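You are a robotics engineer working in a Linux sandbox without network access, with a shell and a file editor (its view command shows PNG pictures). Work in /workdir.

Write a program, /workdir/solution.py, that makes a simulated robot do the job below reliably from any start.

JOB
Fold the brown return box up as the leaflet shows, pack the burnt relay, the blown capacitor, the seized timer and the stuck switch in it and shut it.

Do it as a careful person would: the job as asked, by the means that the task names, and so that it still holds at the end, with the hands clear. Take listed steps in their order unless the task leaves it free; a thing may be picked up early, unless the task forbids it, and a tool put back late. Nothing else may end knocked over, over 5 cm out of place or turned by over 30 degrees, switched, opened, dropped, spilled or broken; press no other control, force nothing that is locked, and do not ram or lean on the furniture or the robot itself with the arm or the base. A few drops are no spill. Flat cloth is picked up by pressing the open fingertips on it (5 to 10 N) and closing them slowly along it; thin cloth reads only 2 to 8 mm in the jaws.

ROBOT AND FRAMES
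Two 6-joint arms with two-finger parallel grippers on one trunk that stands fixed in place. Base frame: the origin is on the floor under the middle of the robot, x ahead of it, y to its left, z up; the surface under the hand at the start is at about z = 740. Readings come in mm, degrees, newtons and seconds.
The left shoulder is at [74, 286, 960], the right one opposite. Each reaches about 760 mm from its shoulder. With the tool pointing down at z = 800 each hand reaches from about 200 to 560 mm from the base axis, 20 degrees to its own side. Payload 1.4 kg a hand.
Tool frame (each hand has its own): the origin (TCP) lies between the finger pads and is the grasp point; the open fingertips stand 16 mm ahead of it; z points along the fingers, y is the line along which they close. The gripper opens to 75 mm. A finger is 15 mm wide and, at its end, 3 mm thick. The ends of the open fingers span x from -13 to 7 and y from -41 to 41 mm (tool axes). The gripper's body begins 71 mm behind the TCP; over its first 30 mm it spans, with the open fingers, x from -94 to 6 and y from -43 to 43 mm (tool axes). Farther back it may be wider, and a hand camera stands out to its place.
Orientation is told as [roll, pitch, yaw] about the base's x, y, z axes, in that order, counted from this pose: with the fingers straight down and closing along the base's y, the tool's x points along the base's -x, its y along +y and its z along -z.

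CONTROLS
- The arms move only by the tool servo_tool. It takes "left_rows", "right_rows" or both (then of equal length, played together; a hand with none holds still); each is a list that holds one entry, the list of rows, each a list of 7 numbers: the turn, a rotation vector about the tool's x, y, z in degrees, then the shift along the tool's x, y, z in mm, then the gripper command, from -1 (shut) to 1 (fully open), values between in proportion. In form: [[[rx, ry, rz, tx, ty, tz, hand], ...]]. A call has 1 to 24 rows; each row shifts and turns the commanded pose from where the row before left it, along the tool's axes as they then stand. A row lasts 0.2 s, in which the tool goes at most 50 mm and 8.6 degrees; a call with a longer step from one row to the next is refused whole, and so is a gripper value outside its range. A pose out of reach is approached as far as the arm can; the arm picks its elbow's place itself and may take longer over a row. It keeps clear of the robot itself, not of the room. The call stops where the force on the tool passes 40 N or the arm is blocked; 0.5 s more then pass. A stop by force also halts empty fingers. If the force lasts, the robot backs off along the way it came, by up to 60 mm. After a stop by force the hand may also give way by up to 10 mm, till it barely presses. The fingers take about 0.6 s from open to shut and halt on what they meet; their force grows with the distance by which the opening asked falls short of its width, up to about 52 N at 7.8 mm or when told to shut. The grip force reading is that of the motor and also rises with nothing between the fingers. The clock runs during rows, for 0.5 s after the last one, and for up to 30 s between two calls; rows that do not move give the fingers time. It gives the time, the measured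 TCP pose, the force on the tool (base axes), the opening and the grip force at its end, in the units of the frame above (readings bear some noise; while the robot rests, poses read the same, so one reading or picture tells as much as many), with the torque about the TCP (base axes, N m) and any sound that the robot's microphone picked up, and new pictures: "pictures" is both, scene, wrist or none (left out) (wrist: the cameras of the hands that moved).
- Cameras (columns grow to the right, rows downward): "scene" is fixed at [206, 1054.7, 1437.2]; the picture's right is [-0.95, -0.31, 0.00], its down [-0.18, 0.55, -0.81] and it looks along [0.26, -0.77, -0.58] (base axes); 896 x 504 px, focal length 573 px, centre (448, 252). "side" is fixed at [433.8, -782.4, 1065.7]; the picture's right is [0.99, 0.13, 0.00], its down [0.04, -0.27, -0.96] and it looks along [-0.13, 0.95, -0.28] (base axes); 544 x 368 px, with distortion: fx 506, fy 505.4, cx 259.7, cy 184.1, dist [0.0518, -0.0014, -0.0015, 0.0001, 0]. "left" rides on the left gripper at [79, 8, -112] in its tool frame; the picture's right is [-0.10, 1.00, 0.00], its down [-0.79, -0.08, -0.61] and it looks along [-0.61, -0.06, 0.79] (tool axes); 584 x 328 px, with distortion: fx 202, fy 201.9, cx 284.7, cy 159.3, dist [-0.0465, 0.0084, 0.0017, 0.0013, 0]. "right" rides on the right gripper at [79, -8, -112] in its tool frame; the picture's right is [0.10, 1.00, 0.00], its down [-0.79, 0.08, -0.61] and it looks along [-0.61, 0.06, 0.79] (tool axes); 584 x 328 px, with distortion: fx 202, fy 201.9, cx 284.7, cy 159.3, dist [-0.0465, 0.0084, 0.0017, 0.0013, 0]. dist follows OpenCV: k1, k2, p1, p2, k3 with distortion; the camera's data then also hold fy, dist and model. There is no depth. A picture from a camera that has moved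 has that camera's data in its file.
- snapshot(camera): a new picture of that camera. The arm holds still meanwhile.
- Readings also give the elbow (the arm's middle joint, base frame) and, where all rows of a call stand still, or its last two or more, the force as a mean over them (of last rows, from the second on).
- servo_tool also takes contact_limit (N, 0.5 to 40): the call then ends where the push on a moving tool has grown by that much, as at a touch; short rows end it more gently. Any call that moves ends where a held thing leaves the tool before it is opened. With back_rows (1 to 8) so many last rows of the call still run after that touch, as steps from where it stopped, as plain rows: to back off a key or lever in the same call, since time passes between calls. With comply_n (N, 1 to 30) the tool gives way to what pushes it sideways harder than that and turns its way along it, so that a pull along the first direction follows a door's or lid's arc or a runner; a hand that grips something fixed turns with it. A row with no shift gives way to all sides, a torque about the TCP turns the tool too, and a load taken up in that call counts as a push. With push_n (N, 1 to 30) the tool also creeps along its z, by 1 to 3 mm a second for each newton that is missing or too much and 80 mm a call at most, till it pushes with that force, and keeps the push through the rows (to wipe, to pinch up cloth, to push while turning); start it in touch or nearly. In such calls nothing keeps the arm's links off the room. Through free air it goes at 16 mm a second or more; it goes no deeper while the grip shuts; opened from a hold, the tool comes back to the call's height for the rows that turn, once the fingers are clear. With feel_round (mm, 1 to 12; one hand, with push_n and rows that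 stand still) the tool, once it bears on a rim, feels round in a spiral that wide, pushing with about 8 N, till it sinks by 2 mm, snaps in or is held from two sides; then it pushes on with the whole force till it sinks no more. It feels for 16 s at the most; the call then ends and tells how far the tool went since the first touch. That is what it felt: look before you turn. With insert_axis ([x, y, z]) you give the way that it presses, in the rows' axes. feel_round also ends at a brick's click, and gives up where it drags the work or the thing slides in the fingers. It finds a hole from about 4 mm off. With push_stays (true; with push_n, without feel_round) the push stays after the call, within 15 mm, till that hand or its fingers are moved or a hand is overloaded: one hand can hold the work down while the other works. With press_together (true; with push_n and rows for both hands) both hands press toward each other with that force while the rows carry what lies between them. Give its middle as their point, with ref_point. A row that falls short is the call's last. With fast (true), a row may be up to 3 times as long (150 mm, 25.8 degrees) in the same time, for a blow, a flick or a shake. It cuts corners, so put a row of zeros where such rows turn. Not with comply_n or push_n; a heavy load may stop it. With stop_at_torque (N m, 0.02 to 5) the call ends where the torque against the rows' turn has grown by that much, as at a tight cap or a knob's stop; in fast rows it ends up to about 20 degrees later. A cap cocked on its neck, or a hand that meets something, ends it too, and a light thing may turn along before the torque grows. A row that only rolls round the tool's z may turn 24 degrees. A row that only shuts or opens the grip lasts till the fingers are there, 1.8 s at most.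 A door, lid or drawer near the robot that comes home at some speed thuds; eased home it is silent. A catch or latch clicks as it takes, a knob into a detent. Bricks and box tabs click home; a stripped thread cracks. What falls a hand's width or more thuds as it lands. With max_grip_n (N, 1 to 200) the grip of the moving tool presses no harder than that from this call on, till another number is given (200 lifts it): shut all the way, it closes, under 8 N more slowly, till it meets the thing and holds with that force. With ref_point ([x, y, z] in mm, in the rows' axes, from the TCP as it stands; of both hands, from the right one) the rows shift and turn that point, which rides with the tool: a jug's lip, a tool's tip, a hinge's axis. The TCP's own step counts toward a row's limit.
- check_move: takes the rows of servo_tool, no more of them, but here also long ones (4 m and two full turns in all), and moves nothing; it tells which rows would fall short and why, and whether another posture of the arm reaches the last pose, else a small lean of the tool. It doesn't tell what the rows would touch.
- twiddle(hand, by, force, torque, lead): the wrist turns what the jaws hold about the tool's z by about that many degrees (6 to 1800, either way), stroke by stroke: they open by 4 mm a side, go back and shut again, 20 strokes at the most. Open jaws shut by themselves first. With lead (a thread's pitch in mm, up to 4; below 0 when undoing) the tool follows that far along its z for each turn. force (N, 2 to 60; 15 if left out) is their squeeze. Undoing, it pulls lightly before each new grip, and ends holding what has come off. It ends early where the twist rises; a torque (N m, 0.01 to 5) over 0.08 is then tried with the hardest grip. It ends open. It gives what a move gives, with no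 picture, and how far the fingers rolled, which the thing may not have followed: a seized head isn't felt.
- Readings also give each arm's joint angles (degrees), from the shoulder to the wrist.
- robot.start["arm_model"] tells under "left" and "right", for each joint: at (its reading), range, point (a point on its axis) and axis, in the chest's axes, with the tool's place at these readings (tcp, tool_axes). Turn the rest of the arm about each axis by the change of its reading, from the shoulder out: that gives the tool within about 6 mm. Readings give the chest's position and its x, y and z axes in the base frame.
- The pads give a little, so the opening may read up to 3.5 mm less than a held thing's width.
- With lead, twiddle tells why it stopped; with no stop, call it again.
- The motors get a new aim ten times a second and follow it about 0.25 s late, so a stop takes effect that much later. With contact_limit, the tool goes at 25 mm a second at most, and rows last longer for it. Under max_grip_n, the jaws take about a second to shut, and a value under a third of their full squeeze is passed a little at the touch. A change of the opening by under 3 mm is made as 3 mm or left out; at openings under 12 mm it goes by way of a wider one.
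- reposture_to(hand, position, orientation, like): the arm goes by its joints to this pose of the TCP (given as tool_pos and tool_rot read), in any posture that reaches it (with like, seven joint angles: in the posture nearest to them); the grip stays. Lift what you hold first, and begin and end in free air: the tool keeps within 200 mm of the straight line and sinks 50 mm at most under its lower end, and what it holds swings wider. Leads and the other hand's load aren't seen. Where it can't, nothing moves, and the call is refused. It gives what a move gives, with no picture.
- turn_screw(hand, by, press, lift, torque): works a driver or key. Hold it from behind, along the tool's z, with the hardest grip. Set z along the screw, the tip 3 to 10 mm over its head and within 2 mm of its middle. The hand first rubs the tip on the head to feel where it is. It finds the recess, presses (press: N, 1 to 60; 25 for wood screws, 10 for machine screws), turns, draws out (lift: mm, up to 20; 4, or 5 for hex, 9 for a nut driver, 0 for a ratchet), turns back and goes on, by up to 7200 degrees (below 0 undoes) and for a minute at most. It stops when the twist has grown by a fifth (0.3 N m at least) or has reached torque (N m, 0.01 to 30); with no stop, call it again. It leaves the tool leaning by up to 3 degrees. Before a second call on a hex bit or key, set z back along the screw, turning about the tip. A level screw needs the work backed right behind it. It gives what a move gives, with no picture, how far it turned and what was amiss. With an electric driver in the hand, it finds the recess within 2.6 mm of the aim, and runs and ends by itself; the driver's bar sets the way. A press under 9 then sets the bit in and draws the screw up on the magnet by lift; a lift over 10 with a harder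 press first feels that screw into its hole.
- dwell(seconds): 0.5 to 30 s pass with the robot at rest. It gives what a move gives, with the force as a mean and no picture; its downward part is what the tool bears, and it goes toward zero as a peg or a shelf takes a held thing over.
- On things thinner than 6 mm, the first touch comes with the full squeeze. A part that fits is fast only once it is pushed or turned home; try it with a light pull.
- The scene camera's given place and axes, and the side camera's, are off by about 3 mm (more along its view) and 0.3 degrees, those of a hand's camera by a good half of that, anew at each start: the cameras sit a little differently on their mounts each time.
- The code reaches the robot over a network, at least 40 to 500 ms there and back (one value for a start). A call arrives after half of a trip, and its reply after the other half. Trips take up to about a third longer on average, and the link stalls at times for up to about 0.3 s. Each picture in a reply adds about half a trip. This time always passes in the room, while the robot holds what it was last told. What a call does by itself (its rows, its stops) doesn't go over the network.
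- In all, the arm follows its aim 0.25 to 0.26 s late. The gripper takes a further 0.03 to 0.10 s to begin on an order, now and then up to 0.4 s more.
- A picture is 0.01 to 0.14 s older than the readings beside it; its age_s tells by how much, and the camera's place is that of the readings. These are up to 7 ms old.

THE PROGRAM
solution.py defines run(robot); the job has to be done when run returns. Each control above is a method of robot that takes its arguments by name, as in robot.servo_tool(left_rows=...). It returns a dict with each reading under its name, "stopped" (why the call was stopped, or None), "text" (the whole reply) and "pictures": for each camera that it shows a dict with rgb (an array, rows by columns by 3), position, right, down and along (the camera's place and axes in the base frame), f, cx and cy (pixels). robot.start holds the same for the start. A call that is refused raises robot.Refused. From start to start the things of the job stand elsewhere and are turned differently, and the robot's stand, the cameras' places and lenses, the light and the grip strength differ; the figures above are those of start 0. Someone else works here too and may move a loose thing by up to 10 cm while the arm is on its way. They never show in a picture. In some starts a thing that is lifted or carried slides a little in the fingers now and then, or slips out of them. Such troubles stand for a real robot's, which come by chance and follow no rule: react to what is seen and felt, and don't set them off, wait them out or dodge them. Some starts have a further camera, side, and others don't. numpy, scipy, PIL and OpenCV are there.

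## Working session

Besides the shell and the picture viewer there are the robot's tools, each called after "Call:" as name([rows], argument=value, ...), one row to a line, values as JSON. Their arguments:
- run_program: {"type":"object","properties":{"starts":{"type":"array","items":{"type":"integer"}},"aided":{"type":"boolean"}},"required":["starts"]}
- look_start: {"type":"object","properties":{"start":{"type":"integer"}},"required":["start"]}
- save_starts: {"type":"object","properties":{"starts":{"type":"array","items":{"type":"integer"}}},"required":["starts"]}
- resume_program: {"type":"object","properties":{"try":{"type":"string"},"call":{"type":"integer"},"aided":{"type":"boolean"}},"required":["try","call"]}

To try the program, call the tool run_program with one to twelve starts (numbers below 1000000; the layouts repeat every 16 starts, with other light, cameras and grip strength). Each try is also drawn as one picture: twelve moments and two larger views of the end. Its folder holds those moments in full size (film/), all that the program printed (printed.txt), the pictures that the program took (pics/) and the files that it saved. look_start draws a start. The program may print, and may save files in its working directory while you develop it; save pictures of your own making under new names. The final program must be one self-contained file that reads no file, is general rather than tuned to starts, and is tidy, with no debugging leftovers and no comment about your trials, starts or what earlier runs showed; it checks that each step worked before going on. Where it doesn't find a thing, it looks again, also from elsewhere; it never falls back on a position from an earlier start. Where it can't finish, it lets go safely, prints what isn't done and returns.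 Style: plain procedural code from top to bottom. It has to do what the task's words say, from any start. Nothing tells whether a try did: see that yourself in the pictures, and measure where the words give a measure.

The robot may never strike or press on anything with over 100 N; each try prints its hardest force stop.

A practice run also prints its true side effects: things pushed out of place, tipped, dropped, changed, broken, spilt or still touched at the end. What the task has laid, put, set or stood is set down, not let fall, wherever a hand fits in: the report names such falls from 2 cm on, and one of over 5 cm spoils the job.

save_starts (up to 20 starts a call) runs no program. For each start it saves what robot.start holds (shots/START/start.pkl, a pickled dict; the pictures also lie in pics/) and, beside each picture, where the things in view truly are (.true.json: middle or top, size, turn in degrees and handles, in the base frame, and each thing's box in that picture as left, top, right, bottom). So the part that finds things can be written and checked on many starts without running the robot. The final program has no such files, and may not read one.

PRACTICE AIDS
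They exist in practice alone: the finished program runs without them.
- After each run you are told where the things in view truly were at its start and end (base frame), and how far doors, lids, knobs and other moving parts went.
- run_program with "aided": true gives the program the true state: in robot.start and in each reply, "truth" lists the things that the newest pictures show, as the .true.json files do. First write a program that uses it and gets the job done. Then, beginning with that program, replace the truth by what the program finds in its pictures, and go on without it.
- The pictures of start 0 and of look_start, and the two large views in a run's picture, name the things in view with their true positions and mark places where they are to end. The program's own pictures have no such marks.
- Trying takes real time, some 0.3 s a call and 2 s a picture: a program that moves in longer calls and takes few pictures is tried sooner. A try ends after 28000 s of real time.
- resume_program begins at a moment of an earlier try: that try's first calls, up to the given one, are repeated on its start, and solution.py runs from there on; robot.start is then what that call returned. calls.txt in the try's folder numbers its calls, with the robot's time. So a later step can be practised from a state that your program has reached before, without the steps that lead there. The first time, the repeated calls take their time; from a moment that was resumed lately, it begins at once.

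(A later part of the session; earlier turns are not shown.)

Call:
run_program(starts=[194,198,202,204,193,196,197,199,200,205,206,192], aided=true)

```text
start 194: the program ran to its end; ended at 984 s after 495 calls; force stops 0; side effects: none; picture: runs/072_start194/film.png
truly, at the start (base frame, mm): brown return box middle [365.0, 168.0, 741.0], turned -93.0 degrees; burnt relay middle [273.0, -108.0, 750.0], turned -148.0 degrees; brown return box inside top [366.0, 168.0, 743.0], turned -93.0 degrees; blown capacitor middle [329.0, -195.0, 750.0], turned -169.0 degrees; seized timer middle [500.0, -142.0, 751.0], turned 125.0 degrees; stuck switch middle [399.0, -243.0, 750.0], turned 108.0 degrees; brown return box right side middle [359.0, 52.0, 741.0], turned to 0.0 degrees (shut 90.0, open 0.0); brown return box right front ear middle [252.0, 57.0, 741.0], turned to -0.0 degrees (shut 90.0, open 0.0); brown return box front wall middle [258.0, 173.0, 741.0], turned to -0.0 degrees (shut 90.0, open 0.0); brown return box wall top middle [231.0, 174.0, 741.0], turned to -0.0 degrees (shut 90.0, open 0.0); brown return box inner wall middle [203.0, 175.0, 741.0], turned to 0.0 degrees (shut 90.0, open 0.0); brown return box right back ear middle [465.0, 47.0, 741.0], turned to 0.0 degrees (shut 90.0, open 0.0); brown return box back wall middle [471.0, 163.0, 741.0], turned to -0.0 degrees (shut 90.0, open 0.0); brown return box left side middle [370.0, 284.0, 741.0], turned to 0.0 degrees (shut 90.0, open 0.0); brown return box left front ear middle [263.0, 289.0, 741.0], turned to -0.0 degrees (shut 90.0, open 0.0); brown return box left back ear middle [476.0, 279.0, 741.0], turned to 0.0 degrees (shut 90.0, open 0.0)
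truly, at the end (base frame, mm): brown return box middle [391.0, -184.0, 741.0], turned 2.0 degrees; burnt relay middle [357.0, -146.0, 753.0], turned -87.0 degrees; brown return box inside top [391.0, -182.0, 743.0], turned 2.0 degrees; blown capacitor middle [351.0, -207.0, 753.0], turned -178.0 degrees; seized timer middle [426.0, -145.0, 754.0], turned 1.0 degrees; stuck switch middle [427.0, -204.0, 753.0], turned -178.0 degrees; brown return box left front ear middle [331.0, -264.0, 766.0], turned to 89.6 degrees (shut 90.0, open 0.0); brown return box wall top middle [394.0, -262.0, 791.0], turned to 88.7 degrees (shut 90.0, open 0.0); brown return box front wall middle [394.0, -266.0, 766.0], turned to 89.4 degrees (shut 90.0, open 0.0); brown return box inner wall middle [394.0, -258.0, 767.0], turned to 90.5 degrees (shut 90.0, open 0.0); brown return box lid flap middle [393.0, -254.0, 764.0], turned to 85.7 degrees (shut 90.0, open 0.0); brown return box left side middle [300.0, -186.0, 766.0], turned to 89.6 degrees (shut 90.0, open 0.0); brown return box left lid wing middle [305.0, -182.0, 768.0], turned to 92.8 degrees (shut 90.0, open 0.0); brown return box lid middle [391.0, -177.0, 787.0], turned to 94.1 degrees (shut 90.0, open 0.0); brown return box left back ear middle [325.0, -107.0, 766.0], turned to 89.5 degrees (shut 90.0, open 0.0); brown return box right lid wing middle [477.0, -177.0, 768.0], turned to 93.8 degrees (shut 90.0, open 0.0)
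truly, parts that move: brown return box right side turns from 90 (shut) to 0 (open) degrees: 0 at the start, -0.1 to 162.1 on the way, 90.3 at the end; brown return box right front ear turns from 90 (shut) to 0 (open) degrees: -0 at the start, -78.9 to 172 on the way, 89.6 at the end; brown return box front wall turns from 90 (shut) to 0 (open) degrees: -0 at the start, -0 to 90.6 on the way, 89.4 at the end; brown return box wall top turns from 90 (shut) to 0 (open) degrees: -0 at the start, -0 to 98.4 on the way, 88.7 at the end; brown return box inner wall turns from 90 (shut) to 0 (open) degrees: 0 at the start, 0 to 111 on the way, 90.5 at the end; brown return box right back ear turns from 90 (shut) to 0 (open) degrees: 0 at the start, -78.9 to 162.7 on the way, 89.5 at the end; brown return box back wall turns from 90 (shut) to 0 (open) degrees: -0 at the start, -0 to 90.5 on the way, 88.4 at the end; brown return box left side turns from 90 (shut) to 0 (open) degrees: 0 at the start, 0 to 161.8 on the way, 89.6 at the end
The box is folded, packed and shut.
0:0/0s 1:0/142s 2:58/33s 3:74/19s 4:85/78s 5:131/78s 6:177/38s 7:194/34s 8:209/37s 9:225/53s 10:249/102s 11:299/14s 12:308/78s 13:353/49s 14:379/44s 15:401/21s 16:411/100s 17:465/58s  real 5382

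start 198: the program ran to its end; ended at 1066 s after 539 calls; force stops 0; side effects: none; picture: runs/072_start198/film.png
truly, at the start (base frame, mm): brown return box middle [305.0, 265.0, 741.0], turned -109.0 degrees; burnt relay middle [305.0, -261.0, 750.0], turned 166.0 degrees; brown return box inside top [307.0, 264.0, 743.0], turned -109.0 degrees; blown capacitor middle [446.0, -32.0, 750.0], turned -112.0 degrees; seized timer middle [455.0, -111.0, 751.0], turned 8.0 degrees; stuck switch middle [277.0, -183.0, 750.0], turned 63.0 degrees; brown return box right back ear middle [368.0, 121.0, 741.0], turned to 0.0 degrees (shut 90.0, open 0.0); brown return box back wall middle [406.0, 230.0, 741.0], turned to -0.0 degrees (shut 90.0, open 0.0); brown return box right side middle [268.0, 155.0, 741.0], turned to 0.0 degrees (shut 90.0, open 0.0); brown return box right lid wing middle [471.0, 97.0, 741.0], turned to 0.0 degrees (shut 90.0, open 0.0); brown return box lid middle [502.0, 198.0, 741.0], turned to 0.0 degrees (shut 90.0, open 0.0); brown return box right front ear middle [166.0, 189.0, 741.0], turned to -0.0 degrees (shut 90.0, open 0.0); brown return box left back ear middle [443.0, 340.0, 741.0], turned to 0.0 degrees (shut 90.0, open 0.0); brown return box front wall middle [205.0, 299.0, 741.0], turned to -0.0 degrees (shut 90.0, open 0.0); brown return box left side middle [343.0, 375.0, 741.0], turned to 0.0 degrees (shut 90.0, open 0.0); brown return box wall top middle [178.0, 308.0, 741.0], turned to -0.0 degrees (shut 90.0, open 0.0)
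truly, at the end (base frame, mm): brown return box middle [382.0, -193.0, 741.0], turned -3.0 degrees; burnt relay middle [341.0, -222.0, 753.0], turned 175.0 degrees; brown return box inside top [383.0, -192.0, 743.0], turned -3.0 degrees; blown capacitor middle [345.0, -156.0, 753.0], turned 174.0 degrees; seized timer middle [426.0, -223.0, 754.0], turned -95.0 degrees; stuck switch middle [425.0, -162.0, 753.0], turned -5.0 degrees; brown return box left front ear middle [317.0, -268.0, 765.0], turned to 89.6 degrees (shut 90.0, open 0.0); brown return box wall top middle [378.0, -272.0, 791.0], turned to 85.1 degrees (shut 90.0, open 0.0); brown return box front wall middle [378.0, -275.0, 766.0], turned to 89.4 degrees (shut 90.0, open 0.0); brown return box inner wall middle [378.0, -268.0, 767.0], turned to 94.1 degrees (shut 90.0, open 0.0); brown return box lid flap middle [379.0, -263.0, 764.0], turned to 84.8 degrees (shut 90.0, open 0.0); brown return box left side middle [292.0, -188.0, 766.0], turned to 91.5 degrees (shut 90.0, open 0.0); brown return box left lid wing middle [297.0, -184.0, 768.0], turned to 93.2 degrees (shut 90.0, open 0.0); brown return box right front ear middle [441.0, -275.0, 766.0], turned to 89.6 degrees (shut 90.0, open 0.0); brown return box lid middle [383.0, -186.0, 787.0], turned to 94.9 degrees (shut 90.0, open 0.0); brown return box left back ear middle [323.0, -112.0, 765.0], turned to 89.5 degrees (shut 90.0, open 0.0)
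truly, parts that move: brown return box right back ear turns from 90 (shut) to 0 (open) degrees: 0 at the start, -78.9 to 172 on the way, 89.5 at the end; brown return box back wall turns from 90 (shut) to 0 (open) degrees: -0 at the start, -0 to 90.6 on the way, 87.6 at the end; brown return box right side turns from 90 (shut) to 0 (open) degrees: 0 at the start, 0 to 161.5 on the way, 89.7 at the end; brown return box right lid wing turns from 90 (shut) to 0 (open) degrees: 0 at the start, 0 to 172 on the way, 94.2 at the end; brown return box lid turns from 90 (shut) to 0 (open) degrees: 0 at the start, -1.3 to 94.9 on the way, 94.9 at the end; brown return box right front ear turns from 90 (shut) to 0 (open) degrees: -0 at the start, -78.9 to 166.5 on the way, 89.6 at the end; brown return box left back ear turns from 90 (shut) to 0 (open) degrees: 0 at the start, -78.8 to 172 on the way, 89.5 at the end; brown return box front wall turns from 90 (shut) to 0 (open) degrees: -0 at the start, -0 to 90.6 on the way, 89.4 at the end
Trouble when trying to fold in the left front ear: the left front ear does not stay in.
The box is folded, packed and shut.
0:0/0s 1:0/222s 2:105/22s 3:116/19s 4:127/73s 5:171/75s 6:217/37s 7:234/82s 8:272/36s 9:287/52s 10:311/101s 11:361/15s 12:370/49s 13:398/51s 14:425/45s 15:448/22s 16:458/102s 17:511/56s  real 5760

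start 202: the program ran to its end; ended at 986 s after 449 calls; force stops 1, the hardest at 40 N; side effects: none; picture: runs/072_start202/film.png
truly, at the start (base frame, mm): brown return box middle [404.0, 145.0, 741.0], turned -76.0 degrees; burnt relay middle [551.0, -207.0, 750.0], turned -131.0 degrees; brown return box inside top [405.0, 145.0, 743.0], turned -76.0 degrees; blown capacitor middle [293.0, -161.0, 750.0], turned 160.0 degrees; seized timer middle [460.0, -104.0, 751.0], turned -51.0 degrees; stuck switch middle [608.0, -135.0, 750.0], turned 171.0 degrees; brown return box inner wall middle [247.0, 106.0, 741.0], turned to -0.0 degrees (shut 90.0, open 0.0); brown return box wall top middle [273.0, 113.0, 741.0], turned to -0.0 degrees (shut 90.0, open 0.0); brown return box front wall middle [300.0, 119.0, 741.0], turned to -0.0 degrees (shut 90.0, open 0.0); brown return box right front ear middle [327.0, 6.0, 741.0], turned to -0.0 degrees (shut 90.0, open 0.0); brown return box left front ear middle [272.0, 232.0, 741.0], turned to -0.0 degrees (shut 90.0, open 0.0); brown return box right side middle [431.0, 32.0, 741.0], turned to 0.0 degrees (shut 90.0, open 0.0); brown return box left side middle [376.0, 257.0, 741.0], turned to 0.0 degrees (shut 90.0, open 0.0); brown return box back wall middle [507.0, 170.0, 741.0], turned to -0.0 degrees (shut 90.0, open 0.0); brown return box right back ear middle [534.0, 57.0, 741.0], turned to 0.0 degrees (shut 90.0, open 0.0); brown return box left back ear middle [479.0, 282.0, 741.0], turned to 0.0 degrees (shut 90.0, open 0.0)
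truly, at the end (base frame, mm): brown return box middle [303.0, -43.0, 741.0], turned -85.0 degrees; burnt relay middle [603.0, -330.0, 750.0], turned 179.0 degrees; brown return box inside top [305.0, -43.0, 743.0], turned -85.0 degrees; blown capacitor middle [606.0, -263.0, 750.0], turned 92.0 degrees; seized timer middle [545.0, -332.0, 751.0], turned 3.0 degrees; stuck switch middle [525.0, -260.0, 750.0], turned 176.0 degrees; brown return box right side middle [310.0, -133.0, 766.0], turned to 91.5 degrees (shut 90.0, open 0.0); brown return box right front ear middle [230.0, -111.0, 765.0], turned to 89.6 degrees (shut 90.0, open 0.0); brown return box wall top middle [225.0, -49.0, 790.0], turned to 90.7 degrees (shut 90.0, open 0.0); brown return box right back ear middle [388.0, -100.0, 765.0], turned to 86.5 degrees (shut 90.0, open 0.0); brown return box front wall middle [221.0, -49.0, 766.0], turned to 89.4 degrees (shut 90.0, open 0.0); brown return box inner wall middle [229.0, -49.0, 766.0], turned to 88.4 degrees (shut 90.0, open 0.0); brown return box left side middle [296.0, 48.0, 766.0], turned to 91.5 degrees (shut 90.0, open 0.0); brown return box right lid wing middle [512.0, -123.0, 791.0], turned to 59.2 degrees (shut 90.0, open 0.0); brown return box left front ear middle [220.0, 12.0, 765.0], turned to 89.6 degrees (shut 90.0, open 0.0)
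truly, parts that move: brown return box inner wall turns from 90 (shut) to 0 (open) degrees: -0 at the start, -0 to 110.4 on the way, 88.4 at the end; brown return box wall top turns from 90 (shut) to 0 (open) degrees: -0 at the start, -0 to 97.8 on the way, 90.7 at the end; brown return box front wall turns from 90 (shut) to 0 (open) degrees: -0 at the start, -2.2 to 92.9 on the way, 89.4 at the end; brown return box right front ear turns from 90 (shut) to 0 (open) degrees: -0 at the start, -38.5 to 164 on the way, 89.6 at the end; brown return box left front ear turns from 90 (shut) to 0 (open) degrees: -0 at the start, -78.9 to 110.2 on the way, 89.6 at the end; brown return box right side turns from 90 (shut) to 0 (open) degrees: 0 at the start, 0 to 150.1 on the way, 91.5 at the end; brown return box left side turns from 90 (shut) to 0 (open) degrees: 0 at the start, 0 to 162 on the way, 91.5 at the end; brown return box back wall turns from 90 (shut) to 0 (open) degrees: -0 at the start, -0 to 53.2 on the way, 15.5 at the end
Trouble when trying to fold the right wing: the right wing does not stand.
Trouble when trying to fold the right wing: the right wing does not stand.
Trouble when trying to fold the right wing: the right wing does not stand.
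Not done: fold the right wing, fold the left wing, fold the flap, raise the back wall, pack the parts, shut th
0:0/0s 1:0/153s 2:64/35s 3:80/22s 4:91/29s 5:106/88s 6:150/42s 7:167/37s 8:182/39s 9:198/39s 10:213/133s 11:274/18s 12:284/339s FAILED  real 5272

start 204: the program ran to its end; ended at 1089 s after 467 calls; force stops 1, the hardest at 40 N; side effects: none; picture: runs/072_start204/film.png
truly, at the start (base frame, mm): brown return box middle [482.0, 32.0, 741.0], turned -162.0 degrees; burnt relay middle [267.0, -26.0, 750.0], turned 99.0 degrees; brown return box inside top [483.0, 31.0, 743.0], turned -162.0 degrees; blown capacitor middle [252.0, -307.0, 750.0], turned 177.0 degrees; seized timer middle [395.0, -328.0, 751.0], turned 80.0 degrees; stuck switch middle [311.0, -240.0, 750.0], turned 14.0 degrees; brown return box right side middle [372.0, -3.0, 741.0], turned to 0.0 degrees (shut 90.0, open 0.0); brown return box right front ear middle [339.0, 99.0, 741.0], turned to -0.0 degrees (shut 90.0, open 0.0); brown return box right back ear middle [404.0, -104.0, 741.0], turned to 0.0 degrees (shut 90.0, open 0.0); brown return box front wall middle [450.0, 134.0, 741.0], turned to -0.0 degrees (shut 90.0, open 0.0); brown return box wall top middle [441.0, 160.0, 741.0], turned to -0.0 degrees (shut 90.0, open 0.0); brown return box right lid wing middle [446.0, -200.0, 741.0], turned to 0.0 degrees (shut 90.0, open 0.0); brown return box inner wall middle [433.0, 186.0, 741.0], turned to 0.0 degrees (shut 90.0, open 0.0); brown return box back wall middle [515.0, -69.0, 741.0], turned to -0.0 degrees (shut 90.0, open 0.0); brown return box lid middle [546.0, -165.0, 741.0], turned to 0.0 degrees (shut 90.0, open 0.0); brown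 return box left side middle [593.0, 68.0, 741.0], turned to 0.0 degrees (shut 90.0, open 0.0)
truly, at the end (base frame, mm): brown return box middle [305.0, -26.0, 741.0], turned -87.0 degrees; burnt relay middle [614.0, -329.0, 750.0], turned -4.0 degrees; brown return box inside top [307.0, -25.0, 743.0], turned -87.0 degrees; blown capacitor middle [625.0, -259.0, 750.0], turned 85.0 degrees; seized timer middle [541.0, -259.0, 751.0], turned -3.0 degrees; stuck switch middle [549.0, -331.0, 750.0], turned -3.0 degrees; brown return box right side middle [309.0, -116.0, 766.0], turned to 91.5 degrees (shut 90.0, open 0.0); brown return box right front ear middle [230.0, -91.0, 765.0], turned to 89.6 degrees (shut 90.0, open 0.0); brown return box left side middle [300.0, 66.0, 766.0], turned to 90.4 degrees (shut 90.0, open 0.0); brown return box right back ear middle [388.0, -85.0, 765.0], turned to 87.0 degrees (shut 90.0, open 0.0); brown return box wall top middle [226.0, -29.0, 791.0], turned to 90.2 degrees (shut 90.0, open 0.0); brown return box front wall middle [223.0, -30.0, 766.0], turned to 89.4 degrees (shut 90.0, open 0.0); brown return box inner wall middle [230.0, -29.0, 766.0], turned to 88.9 degrees (shut 90.0, open 0.0); brown return box left front ear middle [224.0, 33.0, 766.0], turned to 89.6 degrees (shut 90.0, open 0.0); leaflet middle [641.0, 500.0, 873.0], turned -79.0 degrees; brown return box right lid wing middle [511.0, -112.0, 791.0], turned to 58.4 degrees (shut 90.0, open 0.0)
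truly, parts that move: brown return box right side turns from 90 (shut) to 0 (open) degrees: 0 at the start, 0 to 161.3 on the way, 91.5 at the end; brown return box right front ear turns from 90 (shut) to 0 (open) degrees: -0 at the start, -78.9 to 171.8 on the way, 89.6 at the end; brown return box right back ear turns from 90 (shut) to 0 (open) degrees: 0 at the start, -78.9 to 172 on the way, 87 at the end; brown return box front wall turns from 90 (shut) to 0 (open) degrees: -0 at the start, -0.1 to 90.6 on the way, 89.4 at the end; brown return box wall top turns from 90 (shut) to 0 (open) degrees: -0 at the start, -0.1 to 98 on the way, 90.2 at the end; brown return box right lid wing turns from 90 (shut) to 0 (open) degrees: 0 at the start, 0 to 100.8 on the way, 58.4 at the end; brown return box inner wall turns from 90 (shut) to 0 (open) degrees: 0 at the start, 0 to 110.6 on the way, 88.9 at the end; brown return box back wall turns from 90 (shut) to 0 (open) degrees: -0 at the start, -0 to 53.6 on the way, 15.7 at the end
Trouble when trying to fold the right wing: the right wing does not stand.
Trouble when trying to fold the right wing: the right wing does not stand.
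Trouble when trying to fold the right wing: the right wing does not stand.
Not done: fold the right wing, fold the left wing, fold the flap, raise the back wall, pack the parts, shut th
0:0/0s 1:0/239s 2:89/23s 3:100/24s 4:111/60s 5:140/60s 6:169/40s 7:184/39s 8:199/38s 9:214/39s 10:229/130s 11:284/18s 12:294/365s FAILED  real 5771

start 193: the program ran to its end; ended at 1092 s after 582 calls; force stops 0; side effects: none; picture: runs/072_start193/film.png
truly, at the start (base frame, mm): brown return box middle [501.0, 103.0, 741.0], turned 3.0 degrees; burnt relay middle [472.0, -161.0, 750.0], turned 86.0 degrees; brown return box inside top [501.0, 104.0, 743.0], turned 3.0 degrees; blown capacitor middle [412.0, -331.0, 750.0], turned -109.0 degrees; seized timer middle [698.0, -195.0, 751.0], turned 71.0 degrees; stuck switch middle [430.0, -251.0, 750.0], turned 54.0 degrees; brown return box left side middle [385.0, 97.0, 741.0], turned to 0.0 degrees (shut 90.0, open 0.0); brown return box left front ear middle [390.0, -10.0, 741.0], turned to -0.0 degrees (shut 90.0, open 0.0); brown return box left back ear middle [381.0, 203.0, 741.0], turned to 0.0 degrees (shut 90.0, open 0.0); brown return box inner wall middle [509.0, -59.0, 741.0], turned to 0.0 degrees (shut 90.0, open 0.0); brown return box front wall middle [506.0, -3.0, 741.0], turned to -0.0 degrees (shut 90.0, open 0.0); brown return box wall top middle [507.0, -31.0, 741.0], turned to -0.0 degrees (shut 90.0, open 0.0); brown return box left lid wing middle [386.0, 308.0, 741.0], turned to 0.0 degrees (shut 90.0, open 0.0); brown return box back wall middle [496.0, 209.0, 741.0], turned to -0.0 degrees (shut 90.0, open 0.0); brown return box lid middle [492.0, 310.0, 741.0],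 turned to 0.0 degrees (shut 90.0, open 0.0); brown return box right side middle [617.0, 108.0, 741.0], turned to 0.0 degrees (shut 90.0, open 0.0)
truly, at the end (base frame, mm): brown return box middle [315.0, -68.0, 741.0], turned -72.0 degrees; burnt relay middle [621.0, -333.0, 750.0], turned 1.0 degrees; brown return box inside top [317.0, -67.0, 743.0], turned -72.0 degrees; blown capacitor middle [525.0, -274.0, 750.0], turned 5.0 degrees; seized timer middle [614.0, -262.0, 751.0], turned 91.0 degrees; stuck switch middle [554.0, -334.0, 750.0], turned 1.0 degrees; brown return box right front ear middle [260.0, -151.0, 766.0], turned to 89.6 degrees (shut 90.0, open 0.0); brown return box right side middle [344.0, -155.0, 766.0], turned to 90.0 degrees (shut 90.0, open 0.0); brown return box wall top middle [241.0, -92.0, 791.0], turned to 88.6 degrees (shut 90.0, open 0.0); brown return box front wall middle [237.0, -93.0, 766.0], turned to 89.4 degrees (shut 90.0, open 0.0); brown return box inner wall middle [244.0, -91.0, 767.0], turned to 90.6 degrees (shut 90.0, open 0.0); brown return box right back ear middle [408.0, -104.0, 766.0], turned to 92.8 degrees (shut 90.0, open 0.0); brown return box left front ear middle [221.0, -34.0, 765.0], turned to 89.6 degrees (shut 90.0, open 0.0); brown return box left side middle [287.0, 19.0, 766.0], turned to 91.1 degrees (shut 90.0, open 0.0); brown return box left lid wing middle [476.0, 87.0, 791.0], turned to 60.6 degrees (shut 90.0, open 0.0)
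truly, parts that move: brown return box left side turns from 90 (shut) to 0 (open) degrees: 0 at the start, 0 to 160.8 on the way, 91.1 at the end; brown return box left front ear turns from 90 (shut) to 0 (open) degrees: -0 at the start, -77.7 to 117.3 on the way, 89.6 at the end; brown return box left back ear turns from 90 (shut) to 0 (open) degrees: 0 at the start, -77.7 to 169 on the way, 84.9 at the end; brown return box inner wall turns from 90 (shut) to 0 (open) degrees: 0 at the start, 0 to 110.5 on the way, 90.6 at the end; brown return box front wall turns from 90 (shut) to 0 (open) degrees: -0 at the start, -1.7 to 91.3 on the way, 89.4 at the end; brown return box wall top turns from 90 (shut) to 0 (open) degrees: -0 at the start, -0.1 to 98 on the way, 88.6 at the end; brown return box left lid wing turns from 90 (shut) to 0 (open) degrees: 0 at the start, 0 to 106.7 on the way, 60.6 at the end; brown return box back wall turns from 90 (shut) to 0 (open) degrees: -0 at the start, -1 to 54.7 on the way, 15.6 at the end
Trouble when trying to fold in the right back ear: the right back ear does not stay in.
Trouble when trying to fold the left wing: the left wing does not stand.
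Trouble when trying to fold the left wing: the left wing does not stand.
Trouble when trying to fold the left wing: the left wing does not stand.
Not done: fold the left wing, fold the flap, raise the back wall, pack the parts, shut the lid.
0:0/0s 1:0/249s 2:121/21s 3:132/19s 4:143/50s 5:173/65s 6:210/34s 7:225/33s 8:240/70s 9:270/34s 10:285/99s 11:334/15s 12:344/48s 13:371/343s FAILED  real 5910

start 196: the program ran to its end; ended at 664 s after 319 calls; force stops 0; side effects: none; picture: runs/072_start196/film.png
truly, at the start (base frame, mm): brown return box middle [395.0, 129.0, 741.0], turned -90.0 degrees; burnt relay middle [224.0, -179.0, 750.0], turned 71.0 degrees; brown return box inside top [397.0, 129.0, 743.0], turned -90.0 degrees; blown capacitor middle [380.0, -103.0, 750.0], turned -75.0 degrees; seized timer middle [334.0, -288.0, 751.0], turned -14.0 degrees; stuck switch middle [219.0, -88.0, 750.0], turned -77.0 degrees; brown return box front wall middle [289.0, 128.0, 741.0], turned to -0.0 degrees (shut 90.0, open 0.0); brown return box wall top middle [261.0, 128.0, 741.0], turned to -0.0 degrees (shut 90.0, open 0.0); brown return box inner wall middle [233.0, 128.0, 741.0], turned to 0.0 degrees (shut 90.0, open 0.0); brown return box right front ear middle [289.0, 12.0, 741.0], turned to -0.0 degrees (shut 90.0, open 0.0); brown return box left front ear middle [287.0, 244.0, 741.0], turned to -0.0 degrees (shut 90.0, open 0.0); brown return box right side middle [396.0, 13.0, 741.0], turned to 0.0 degrees (shut 90.0, open 0.0); brown return box left side middle [394.0, 245.0, 741.0], turned to 0.0 degrees (shut 90.0, open 0.0); brown return box back wall middle [501.0, 130.0, 741.0], turned to -0.0 degrees (shut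 90.0, open 0.0); brown return box right back ear middle [502.0, 14.0, 741.0], turned to 0.0 degrees (shut 90.0, open 0.0); brown return box left back ear middle [500.0, 246.0, 741.0], turned to 0.0 degrees (shut 90.0, open 0.0)
truly, at the end (base frame, mm): brown return box middle [388.0, -112.0, 741.0], turned 5.0 degrees; burnt relay middle [549.0, -333.0, 750.0], turned 5.0 degrees; brown return box inside top [388.0, -110.0, 743.0], turned 5.0 degrees; blown capacitor middle [626.0, -332.0, 750.0], turned -177.0 degrees; seized timer middle [553.0, -262.0, 751.0], turned 4.0 degrees; stuck switch middle [618.0, -260.0, 750.0], turned -176.0 degrees; brown return box inner wall middle [402.0, -267.0, 770.0], turned to 0.8 degrees (shut 90.0, open 0.0); brown return box left front ear middle [332.0, -197.0, 767.0], turned to 85.0 degrees (shut 90.0, open 0.0); brown return box wall top middle [400.0, -242.0, 760.0], turned to 1.0 degrees (shut 90.0, open 0.0); brown return box lid flap middle [362.0, 191.0, 742.0], turned to 0.4 degrees (shut 90.0, open 0.0); brown return box front wall middle [397.0, -216.0, 750.0], turned to 20.3 degrees (shut 90.0, open 0.0); brown return box left side middle [296.0, -120.0, 766.0], turned to 87.5 degrees (shut 90.0, open 0.0); brown return box right front ear middle [457.0, -186.0, 765.0], turned to 86.9 degrees (shut 90.0, open 0.0); brown return box left lid wing middle [265.0, 89.0, 742.0], turned to 1.3 degrees (shut 90.0, open 0.0); brown return box lid middle [371.0, 95.0, 742.0], turned to -1.3 degrees (shut 90.0, open 0.0); leaflet middle [623.0, 511.0, 873.0], turned -100.0 degrees
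truly, parts that move: brown return box front wall turns from 90 (shut) to 0 (open) degrees: -0 at the start, -0 to 51.1 on the way, 20.3 at the end; brown return box wall top turns from 90 (shut) to 0 (open) degrees: -0 at the start, -0 to 1.1 on the way, 1 at the end; brown return box inner wall turns from 90 (shut) to 0 (open) degrees: 0 at the start, 0 to 0.8 on the way, 0.8 at the end; brown return box right front ear turns from 90 (shut) to 0 (open) degrees: -0 at the start, -78.9 to 172 on the way, 86.9 at the end; brown return box left front ear turns from 90 (shut) to 0 (open) degrees: -0 at the start, -78.9 to 166.1 on the way, 85 at the end; brown return box right side turns from 90 (shut) to 0 (open) degrees: 0 at the start, 0 to 162 on the way, 91.4 at the end; brown return box left side turns from 90 (shut) to 0 (open) degrees: 0 at the start, 0 to 161.6 on the way, 87.5 at the end; brown return box back wall turns from 90 (shut) to 0 (open) degrees: -0 at the start, -0 to 17 on the way, 1.1 at the end
Trouble when trying to fold in the left front ear: the left front ear does not stay in.
Trouble when trying to fold the front wall: the inner wall did not roll in.
Trouble when trying to fold the front wall: the box is not as it should be.
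Trouble when trying to fold the front wall: the box is not as it should be.
Not done: fold the front wall, bend the back wall, fold the right wing, fold the left wing, fold the flap, rai
0:0/0s 1:0/200s 2:97/21s 3:108/20s 4:119/49s 5:148/52s 6:177/38s 7:194/66s 8:222/34s 9:237/36s 10:252/134s FAILED  real 3042

start 197: the program ran to its end; ended at 1100 s after 589 calls; force stops 0; side effects: none; picture: runs/072_start197/film.png
truly, at the start (base frame, mm): brown return box middle [414.0, 271.0, 741.0], turned 53.0 degrees; burnt relay middle [537.0, -138.0, 750.0], turned -152.0 degrees; brown return box inside top [413.0, 272.0, 743.0], turned 53.0 degrees; blown capacitor middle [316.0, -166.0, 750.0], turned 126.0 degrees; seized timer middle [339.0, 56.0, 751.0], turned 178.0 degrees; stuck switch middle [296.0, -6.0, 750.0], turned -161.0 degrees; brown return box left side middle [345.0, 177.0, 741.0], turned to 0.0 degrees (shut 90.0, open 0.0); brown return box left back ear middle [260.0, 241.0, 741.0], turned to 0.0 degrees (shut 90.0, open 0.0); brown return box back wall middle [329.0, 334.0, 741.0], turned to -0.0 degrees (shut 90.0, open 0.0); brown return box left front ear middle [431.0, 114.0, 741.0], turned to -0.0 degrees (shut 90.0, open 0.0); brown return box front wall middle [500.0, 208.0, 741.0], turned to -0.0 degrees (shut 90.0, open 0.0); brown return box wall top middle [522.0, 191.0, 741.0], turned to -0.0 degrees (shut 90.0, open 0.0); brown return box left lid wing middle [182.0, 311.0, 741.0], turned to 0.0 degrees (shut 90.0, open 0.0); brown return box lid middle [248.0, 394.0, 741.0], turned to 0.0 degrees (shut 90.0, open 0.0); brown return box inner wall middle [544.0, 175.0, 741.0], turned to 0.0 degrees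 (shut 90.0, open 0.0); brown return box right side middle [483.0, 364.0, 741.0], turned to 0.0 degrees (shut 90.0, open 0.0)
truly, at the end (base frame, mm): brown return box middle [316.0, -41.0, 741.0], turned -93.0 degrees; burnt relay middle [535.0, -332.0, 750.0], turned 176.0 degrees; blown capacitor middle [571.0, -261.0, 750.0], turned -4.0 degrees; seized timer middle [623.0, -266.0, 751.0], turned 176.0 degrees; stuck switch middle [600.0, -333.0, 750.0], turned 178.0 degrees; brown return box right side middle [311.0, -132.0, 766.0], turned to 91.5 degrees (shut 90.0, open 0.0); brown return box right front ear middle [234.0, -98.0, 765.0], turned to 89.6 degrees (shut 90.0, open 0.0); brown return box right back ear middle [392.0, -109.0, 765.0], turned to 86.7 degrees (shut 90.0, open 0.0); brown return box wall top middle [238.0, -36.0, 791.0], turned to 88.1 degrees (shut 90.0, open 0.0); brown return box inner wall middle [242.0, -36.0, 767.0], turned to 91.1 degrees (shut 90.0, open 0.0); brown return box front wall middle [235.0, -36.0, 766.0], turned to 89.4 degrees (shut 90.0, open 0.0); brown return box right lid wing middle [511.0, -150.0, 792.0], turned to 59.2 degrees (shut 90.0, open 0.0); brown return box left side middle [322.0, 50.0, 766.0], turned to 91.5 degrees (shut 90.0, open 0.0); brown return box left front ear middle [242.0, 25.0, 765.0], turned to 89.6 degrees (shut 90.0, open 0.0)
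truly, parts that move: brown return box left side turns from 90 (shut) to 0 (open) degrees: 0 at the start, 0 to 161.8 on the way, 91.5 at the end; brown return box left back ear turns from 90 (shut) to 0 (open) degrees: 0 at the start, -78.9 to 165.6 on the way, 86.2 at the end; brown return box back wall turns from 90 (shut) to 0 (open) degrees: -0 at the start, -0 to 54.7 on the way, 16 at the end; brown return box left front ear turns from 90 (shut) to 0 (open) degrees: -0 at the start, -78.9 to 172 on the way, 89.6 at the end; brown return box front wall turns from 90 (shut) to 0 (open) degrees: -0 at the start, -0.8 to 91.1 on the way, 89.4 at the end; brown return box wall top turns from 90 (shut) to 0 (open) degrees: -0 at the start, -0 to 98.5 on the way, 88.1 at the end; brown return box left lid wing turns from 90 (shut) to 0 (open) degrees: 0 at the start, 0 to 2.2 on the way, 1.4 at the end; brown return box lid turns from 90 (shut) to 0 (open) degrees: 0 at the start, -1.1 to 0 on the way, -0.4 at the end
Trouble when trying to bend the right side: the right side did not bend.
Trouble when trying to fold the right wing: the right wing does not stand.
Trouble when trying to fold the right wing: the right wing does not stand.
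Trouble when trying to fold the right wing: the right wing does not stand.
Not done: fold the right wing, fold the left wing, fold the flap, raise the back wall, pack the parts, shut th
0:0/0s 1:0/295s 2:142/21s 3:153/48s 4:178/95s 5:235/51s 6:265/38s 7:282/34s 8:297/34s 9:312/33s 10:327/96s 11:376/14s 12:385/332s FAILED  real 5832

start 199: the program ran to its end; ended at 1187 s after 564 calls; force stops 0; side effects: none; picture: runs/072_start199/film.png
truly, at the start (base frame, mm): brown return box middle [387.0, 219.0, 741.0], turned -3.0 degrees; burnt relay middle [337.0, -135.0, 750.0], turned -179.0 degrees; brown return box inside top [387.0, 220.0, 743.0], turned -3.0 degrees; blown capacitor middle [487.0, -4.0, 750.0], turned 29.0 degrees; seized timer middle [271.0, 2.0, 751.0], turned 177.0 degrees; stuck switch middle [182.0, 100.0, 750.0], turned -120.0 degrees; brown return box back wall middle [393.0, 325.0, 741.0], turned to -0.0 degrees (shut 90.0, open 0.0); brown return box left back ear middle [277.0, 331.0, 741.0], turned to 0.0 degrees (shut 90.0, open 0.0); brown return box left side middle [271.0, 225.0, 741.0], turned to 0.0 degrees (shut 90.0, open 0.0); brown return box inner wall middle [377.0, 57.0, 741.0], turned to 0.0 degrees (shut 90.0, open 0.0); brown return box left front ear middle [265.0, 118.0, 741.0], turned to -0.0 degrees (shut 90.0, open 0.0); brown return box wall top middle [379.0, 85.0, 741.0], turned to -0.0 degrees (shut 90.0, open 0.0); brown return box lid middle [399.0, 426.0, 741.0], turned to 0.0 degrees (shut 90.0, open 0.0); brown return box left lid wing middle [293.0, 435.0, 741.0], turned to 0.0 degrees (shut 90.0, open 0.0); brown return box front wall middle [380.0, 113.0, 741.0], turned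 to -0.0 degrees (shut 90.0, open 0.0); brown return box right back ear middle [508.0, 318.0, 741.0], turned to 0.0 degrees (shut 90.0, open 0.0)
truly, at the end (base frame, mm): brown return box middle [310.0, -74.0, 741.0], turned -67.0 degrees; burnt relay middle [618.0, -336.0, 750.0], turned -174.0 degrees; brown return box inside top [312.0, -73.0, 743.0], turned -67.0 degrees; blown capacitor middle [538.0, -335.0, 750.0], turned 6.0 degrees; seized timer middle [625.0, -262.0, 751.0], turned 97.0 degrees; stuck switch middle [536.0, -263.0, 750.0], turned -174.0 degrees; brown return box right front ear middle [263.0, -162.0, 766.0], turned to 89.6 degrees (shut 90.0, open 0.0); brown return box right side middle [347.0, -158.0, 766.0], turned to 90.4 degrees (shut 90.0, open 0.0); brown return box wall top middle [238.0, -105.0, 790.0], turned to 93.9 degrees (shut 90.0, open 0.0); brown return box front wall middle [235.0, -106.0, 766.0], turned to 89.4 degrees (shut 90.0, open 0.0); brown return box inner wall middle [242.0, -104.0, 766.0], turned to 85.2 degrees (shut 90.0, open 0.0); brown return box left front ear middle [214.0, -49.0, 765.0], turned to 89.6 degrees (shut 90.0, open 0.0); brown return box right back ear middle [406.0, -102.0, 766.0], turned to 92.9 degrees (shut 90.0, open 0.0); brown return box left lid wing middle [457.0, 96.0, 791.0], turned to 56.4 degrees (shut 90.0, open 0.0); leaflet middle [632.0, 545.0, 873.0], turned -91.0 degrees; brown return box left side middle [274.0, 9.0, 766.0], turned to 91.5 degrees (shut 90.0, open 0.0)
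truly, parts that move: brown return box back wall turns from 90 (shut) to 0 (open) degrees: -0 at the start, -0 to 54 on the way, 15.7 at the end; brown return box left back ear turns from 90 (shut) to 0 (open) degrees: 0 at the start, -74.1 to 172 on the way, 87.2 at the end; brown return box left side turns from 90 (shut) to 0 (open) degrees: 0 at the start, 0 to 159.9 on the way, 91.5 at the end; brown return box inner wall turns from 90 (shut) to 0 (open) degrees: 0 at the start, 0 to 110.8 on the way, 85.2 at the end; brown return box left front ear turns from 90 (shut) to 0 (open) degrees: -0 at the start, -74.2 to 172 on the way, 89.6 at the end; brown return box wall top turns from 90 (shut) to 0 (open) degrees: -0 at the start, -0.1 to 98.4 on the way, 93.9 at the end; brown return box lid turns from 90 (shut) to 0 (open) degrees: 0 at the start, -1.7 to 0 on the way, -0.5 at the end; brown return box left lid wing turns from 90 (shut) to 0 (open) degrees: 0 at the start, 0 to 98.8 on the way, 56.4 at the end
Trouble when trying to fold in the right back ear: the right back ear does not stay in.
Trouble when trying to fold the left wing: the left wing does not stand.
Trouble when trying to fold the left wing: the left wing does not stand.
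Trouble when trying to fold the left wing: the left wing does not stand.
Not done: fold the left wing, fold the flap, raise the back wall, pack the parts, shut the lid.
0:0/0s 1:0/301s 2:131/35s 3:147/21s 4:158/54s 5:187/56s 6:216/41s 7:233/36s 8:248/71s 9:276/35s 10:291/104s 11:340/16s 12:349/52s 13:375/355s FAILED  real 6179

start 200: the program ran to its end; ended at 1214 s after 582 calls; force stops 1, the hardest at 40 N; side effects: none; picture: runs/072_start200/film.png
truly, at the start (base frame, mm): brown return box middle [312.0, 97.0, 741.0], turned -94.0 degrees; burnt relay middle [457.0, -112.0, 750.0], turned 40.0 degrees; brown return box inside top [314.0, 97.0, 743.0], turned -94.0 degrees; blown capacitor middle [372.0, -146.0, 750.0], turned 150.0 degrees; seized timer middle [378.0, -219.0, 751.0], turned -89.0 degrees; stuck switch middle [259.0, -134.0, 750.0], turned 139.0 degrees; brown return box front wall middle [206.0, 106.0, 741.0], turned to -0.0 degrees (shut 90.0, open 0.0); brown return box right side middle [303.0, -18.0, 741.0], turned to 0.0 degrees (shut 90.0, open 0.0); brown return box right front ear middle [196.0, -10.0, 741.0], turned to -0.0 degrees (shut 90.0, open 0.0); brown return box wall top middle [178.0, 108.0, 741.0], turned to -0.0 degrees (shut 90.0, open 0.0); brown return box inner wall middle [151.0, 110.0, 741.0], turned to -0.0 degrees (shut 90.0, open 0.0); brown return box back wall middle [418.0, 89.0, 741.0], turned to -0.0 degrees (shut 90.0, open 0.0); brown return box right back ear middle [409.0, -26.0, 741.0], turned to 0.0 degrees (shut 90.0, open 0.0); brown return box left side middle [321.0, 213.0, 741.0], turned to 0.0 degrees (shut 90.0, open 0.0); brown return box left front ear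 middle [214.0, 221.0, 741.0], turned to -0.0 degrees (shut 90.0, open 0.0); brown return box left back ear middle [426.0, 205.0, 741.0], turned to 0.0 degrees (shut 90.0, open 0.0)
truly, at the end (base frame, mm): brown return box middle [462.0, -98.0, 741.0], turned -15.0 degrees; burnt relay middle [499.0, -81.0, 753.0], turned -13.0 degrees; brown return box inside top [463.0, -96.0, 743.0], turned -15.0 degrees; blown capacitor middle [423.0, -68.0, 753.0], turned 165.0 degrees; seized timer middle [487.0, -151.0, 754.0], turned -105.0 degrees; stuck switch middle [410.0, -134.0, 753.0], turned -16.0 degrees; brown return box left front ear middle [383.0, -157.0, 766.0], turned to 89.6 degrees (shut 90.0, open 0.0); brown return box wall top middle [442.0, -173.0, 791.0], turned to 89.6 degrees (shut 90.0, open 0.0); brown return box front wall middle [441.0, -177.0, 766.0], turned to 89.4 degrees (shut 90.0, open 0.0); brown return box left side middle [374.0, -74.0, 766.0], turned to 90.9 degrees (shut 90.0, open 0.0); leaflet middle [610.0, 567.0, 873.0], turned -78.0 degrees
truly, parts that move: brown return box front wall turns from 90 (shut) to 0 (open) degrees: -0 at the start, -0.1 to 90.6 on the way, 89.4 at the end; brown return box right side turns from 90 (shut) to 0 (open) degrees: 0 at the start, 0 to 161.2 on the way, 91.5 at the end; brown return box right front ear turns from 90 (shut) to 0 (open) degrees: -0 at the start, -78.9 to 172 on the way, 89.6 at the end; brown return box wall top turns from 90 (shut) to 0 (open) degrees: -0 at the start, -0.1 to 98.4 on the way, 89.6 at the end; brown return box inner wall turns from 90 (shut) to 0 (open) degrees: -0 at the start, -0 to 111.3 on the way, 89.6 at the end; brown return box back wall turns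 from 90 (shut) to 0 (open) degrees: -0 at the start, -0 to 91.1 on the way, 70.5 at the end; brown return box right back ear turns from 90 (shut) to 0 (open) degrees: 0 at the start, -78.9 to 172 on the way, 89.1 at the end; brown return box left side turns from 90 (shut) to 0 (open) degrees: 0 at the start, 0 to 161.6 on the way, 90.9 at the end
Trouble when trying to fold the left wing: the left wing does not stand.
Trouble when trying to shut the lid: the lid does not stay shut.
Trouble when trying to shut the lid: the lid does not stay shut.
Trouble when trying to shut the lid: the lid does not stay shut.
Not done: shut the lid.
0:0/0s 1:0/139s 2:62/22s 3:73/22s 4:84/54s 5:113/56s 6:143/38s 7:158/36s 8:173/36s 9:188/36s 10:203/112s 11:255/17s 12:265/52s 13:293/205s 14:398/47s 15:420/23s 16:430/108s 17:484/204s FAILED  real 6740

start 205: the program ran to its end; ended at 959 s after 506 calls; force stops 0; side effects: none; picture: runs/072_start205/film.png
truly, at the start (base frame, mm): brown return box middle [308.0, 142.0, 741.0], turned -97.0 degrees; burnt relay middle [357.0, -78.0, 750.0], turned -112.0 degrees; brown return box inside top [310.0, 142.0, 743.0], turned -97.0 degrees; blown capacitor middle [322.0, -308.0, 750.0], turned 19.0 degrees; seized timer middle [426.0, -158.0, 751.0], turned 77.0 degrees; stuck switch middle [455.0, -299.0, 750.0], turned 106.0 degrees; brown return box right side middle [293.0, 27.0, 741.0], turned to 0.0 degrees (shut 90.0, open 0.0); brown return box right front ear middle [187.0, 41.0, 741.0], turned to -0.0 degrees (shut 90.0, open 0.0); brown return box front wall middle [203.0, 156.0, 741.0], turned to -0.0 degrees (shut 90.0, open 0.0); brown return box wall top middle [175.0, 159.0, 741.0],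 turned to -0.0 degrees (shut 90.0, open 0.0); brown return box right back ear middle [398.0, 14.0, 741.0], turned to 0.0 degrees (shut 90.0, open 0.0); brown return box back wall middle [413.0, 129.0, 741.0], turned to -0.0 degrees (shut 90.0, open 0.0); brown return box inner wall middle [148.0, 163.0, 741.0], turned to -0.0 degrees (shut 90.0, open 0.0); brown return box left side middle [323.0, 258.0, 741.0], turned to 0.0 degrees (shut 90.0, open 0.0); brown return box left front ear middle [216.0, 271.0, 741.0], turned to -0.0 degrees (shut 90.0, open 0.0); brown return box left back ear middle [428.0, 244.0, 741.0], turned to 0.0 degrees (shut 90.0, open 0.0)
truly, at the end (base frame, mm): brown return box middle [318.0, -77.0, 741.0], turned -81.0 degrees; burnt relay middle [615.0, -332.0, 750.0], turned 177.0 degrees; brown return box inside top [320.0, -77.0, 743.0], turned -81.0 degrees; blown capacitor middle [550.0, -263.0, 750.0], turned -4.0 degrees; seized timer middle [622.0, -261.0, 751.0], turned -5.0 degrees; stuck switch middle [557.0, -333.0, 750.0], turned -3.0 degrees; brown return box right front ear middle [251.0, -151.0, 766.0], turned to 89.6 degrees (shut 90.0, open 0.0); brown return box right side middle [333.0, -167.0, 766.0], turned to 90.1 degrees (shut 90.0, open 0.0); brown return box wall top middle [241.0, -89.0, 791.0], turned to 87.0 degrees (shut 90.0, open 0.0); brown return box front wall middle [238.0, -90.0, 766.0], turned to 89.4 degrees (shut 90.0, open 0.0); brown return box inner wall middle [245.0, -89.0, 767.0], turned to 92.1 degrees (shut 90.0, open 0.0); brown return box right back ear middle [407.0, -128.0, 766.0], turned to 87.6 degrees (shut 90.0, open 0.0); leaflet middle [581.0, 499.0, 873.0], turned -90.0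 degrees; brown return box left front ear middle [231.0, -28.0, 765.0], turned to 89.6 degrees (shut 90.0, open 0.0)
truly, parts that move: brown return box right side turns from 90 (shut) to 0 (open) degrees: 0 at the start, 0 to 161.4 on the way, 90.1 at the end; brown return box right front ear turns from 90 (shut) to 0 (open) degrees: -0 at the start, -78.9 to 172 on the way, 89.6 at the end; brown return box front wall turns from 90 (shut) to 0 (open) degrees: -0 at the start, -1.7 to 90.6 on the way, 89.4 at the end; brown return box wall top turns from 90 (shut) to 0 (open) degrees: -0 at the start, -0 to 98 on the way, 87 at the end; brown return box right back ear turns from 90 (shut) to 0 (open) degrees: 0 at the start, -78.9 to 172 on the way, 87.6 at the end; brown return box back wall turns from 90 (shut) to 0 (open) degrees: -0 at the start, -0 to 39.8 on the way, 10 at the end; brown return box inner wall turns from 90 (shut) to 0 (open) degrees: -0 at the start, -0 to 109.8 on the way, 92.1 at the end; brown return box left side turns from 90 (shut) to 0 (open) degrees: 0 at the start, 0 to 161 on the way, 91.5 at the end
Trouble when trying to fold the left wing: the left wing does not stand.
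Trouble when trying to fold the left wing: the left wing does not stand.
Trouble when trying to fold the left wing: the left wing does not stand.
Not done: fold the left wing, fold the flap, raise the back wall, pack the parts, shut the lid.
0:0/0s 1:0/144s 2:69/21s 3:80/20s 4:91/52s 5:121/51s 6:150/35s 7:165/33s 8:180/34s 9:195/34s 10:210/99s 11:261/15s 12:271/79s 13:317/332s FAILED  real 5124

start 206: the program ran to its end; ended at 89 s after 43 calls; force stops 0; side effects: none; picture: runs/072_start206/film.png
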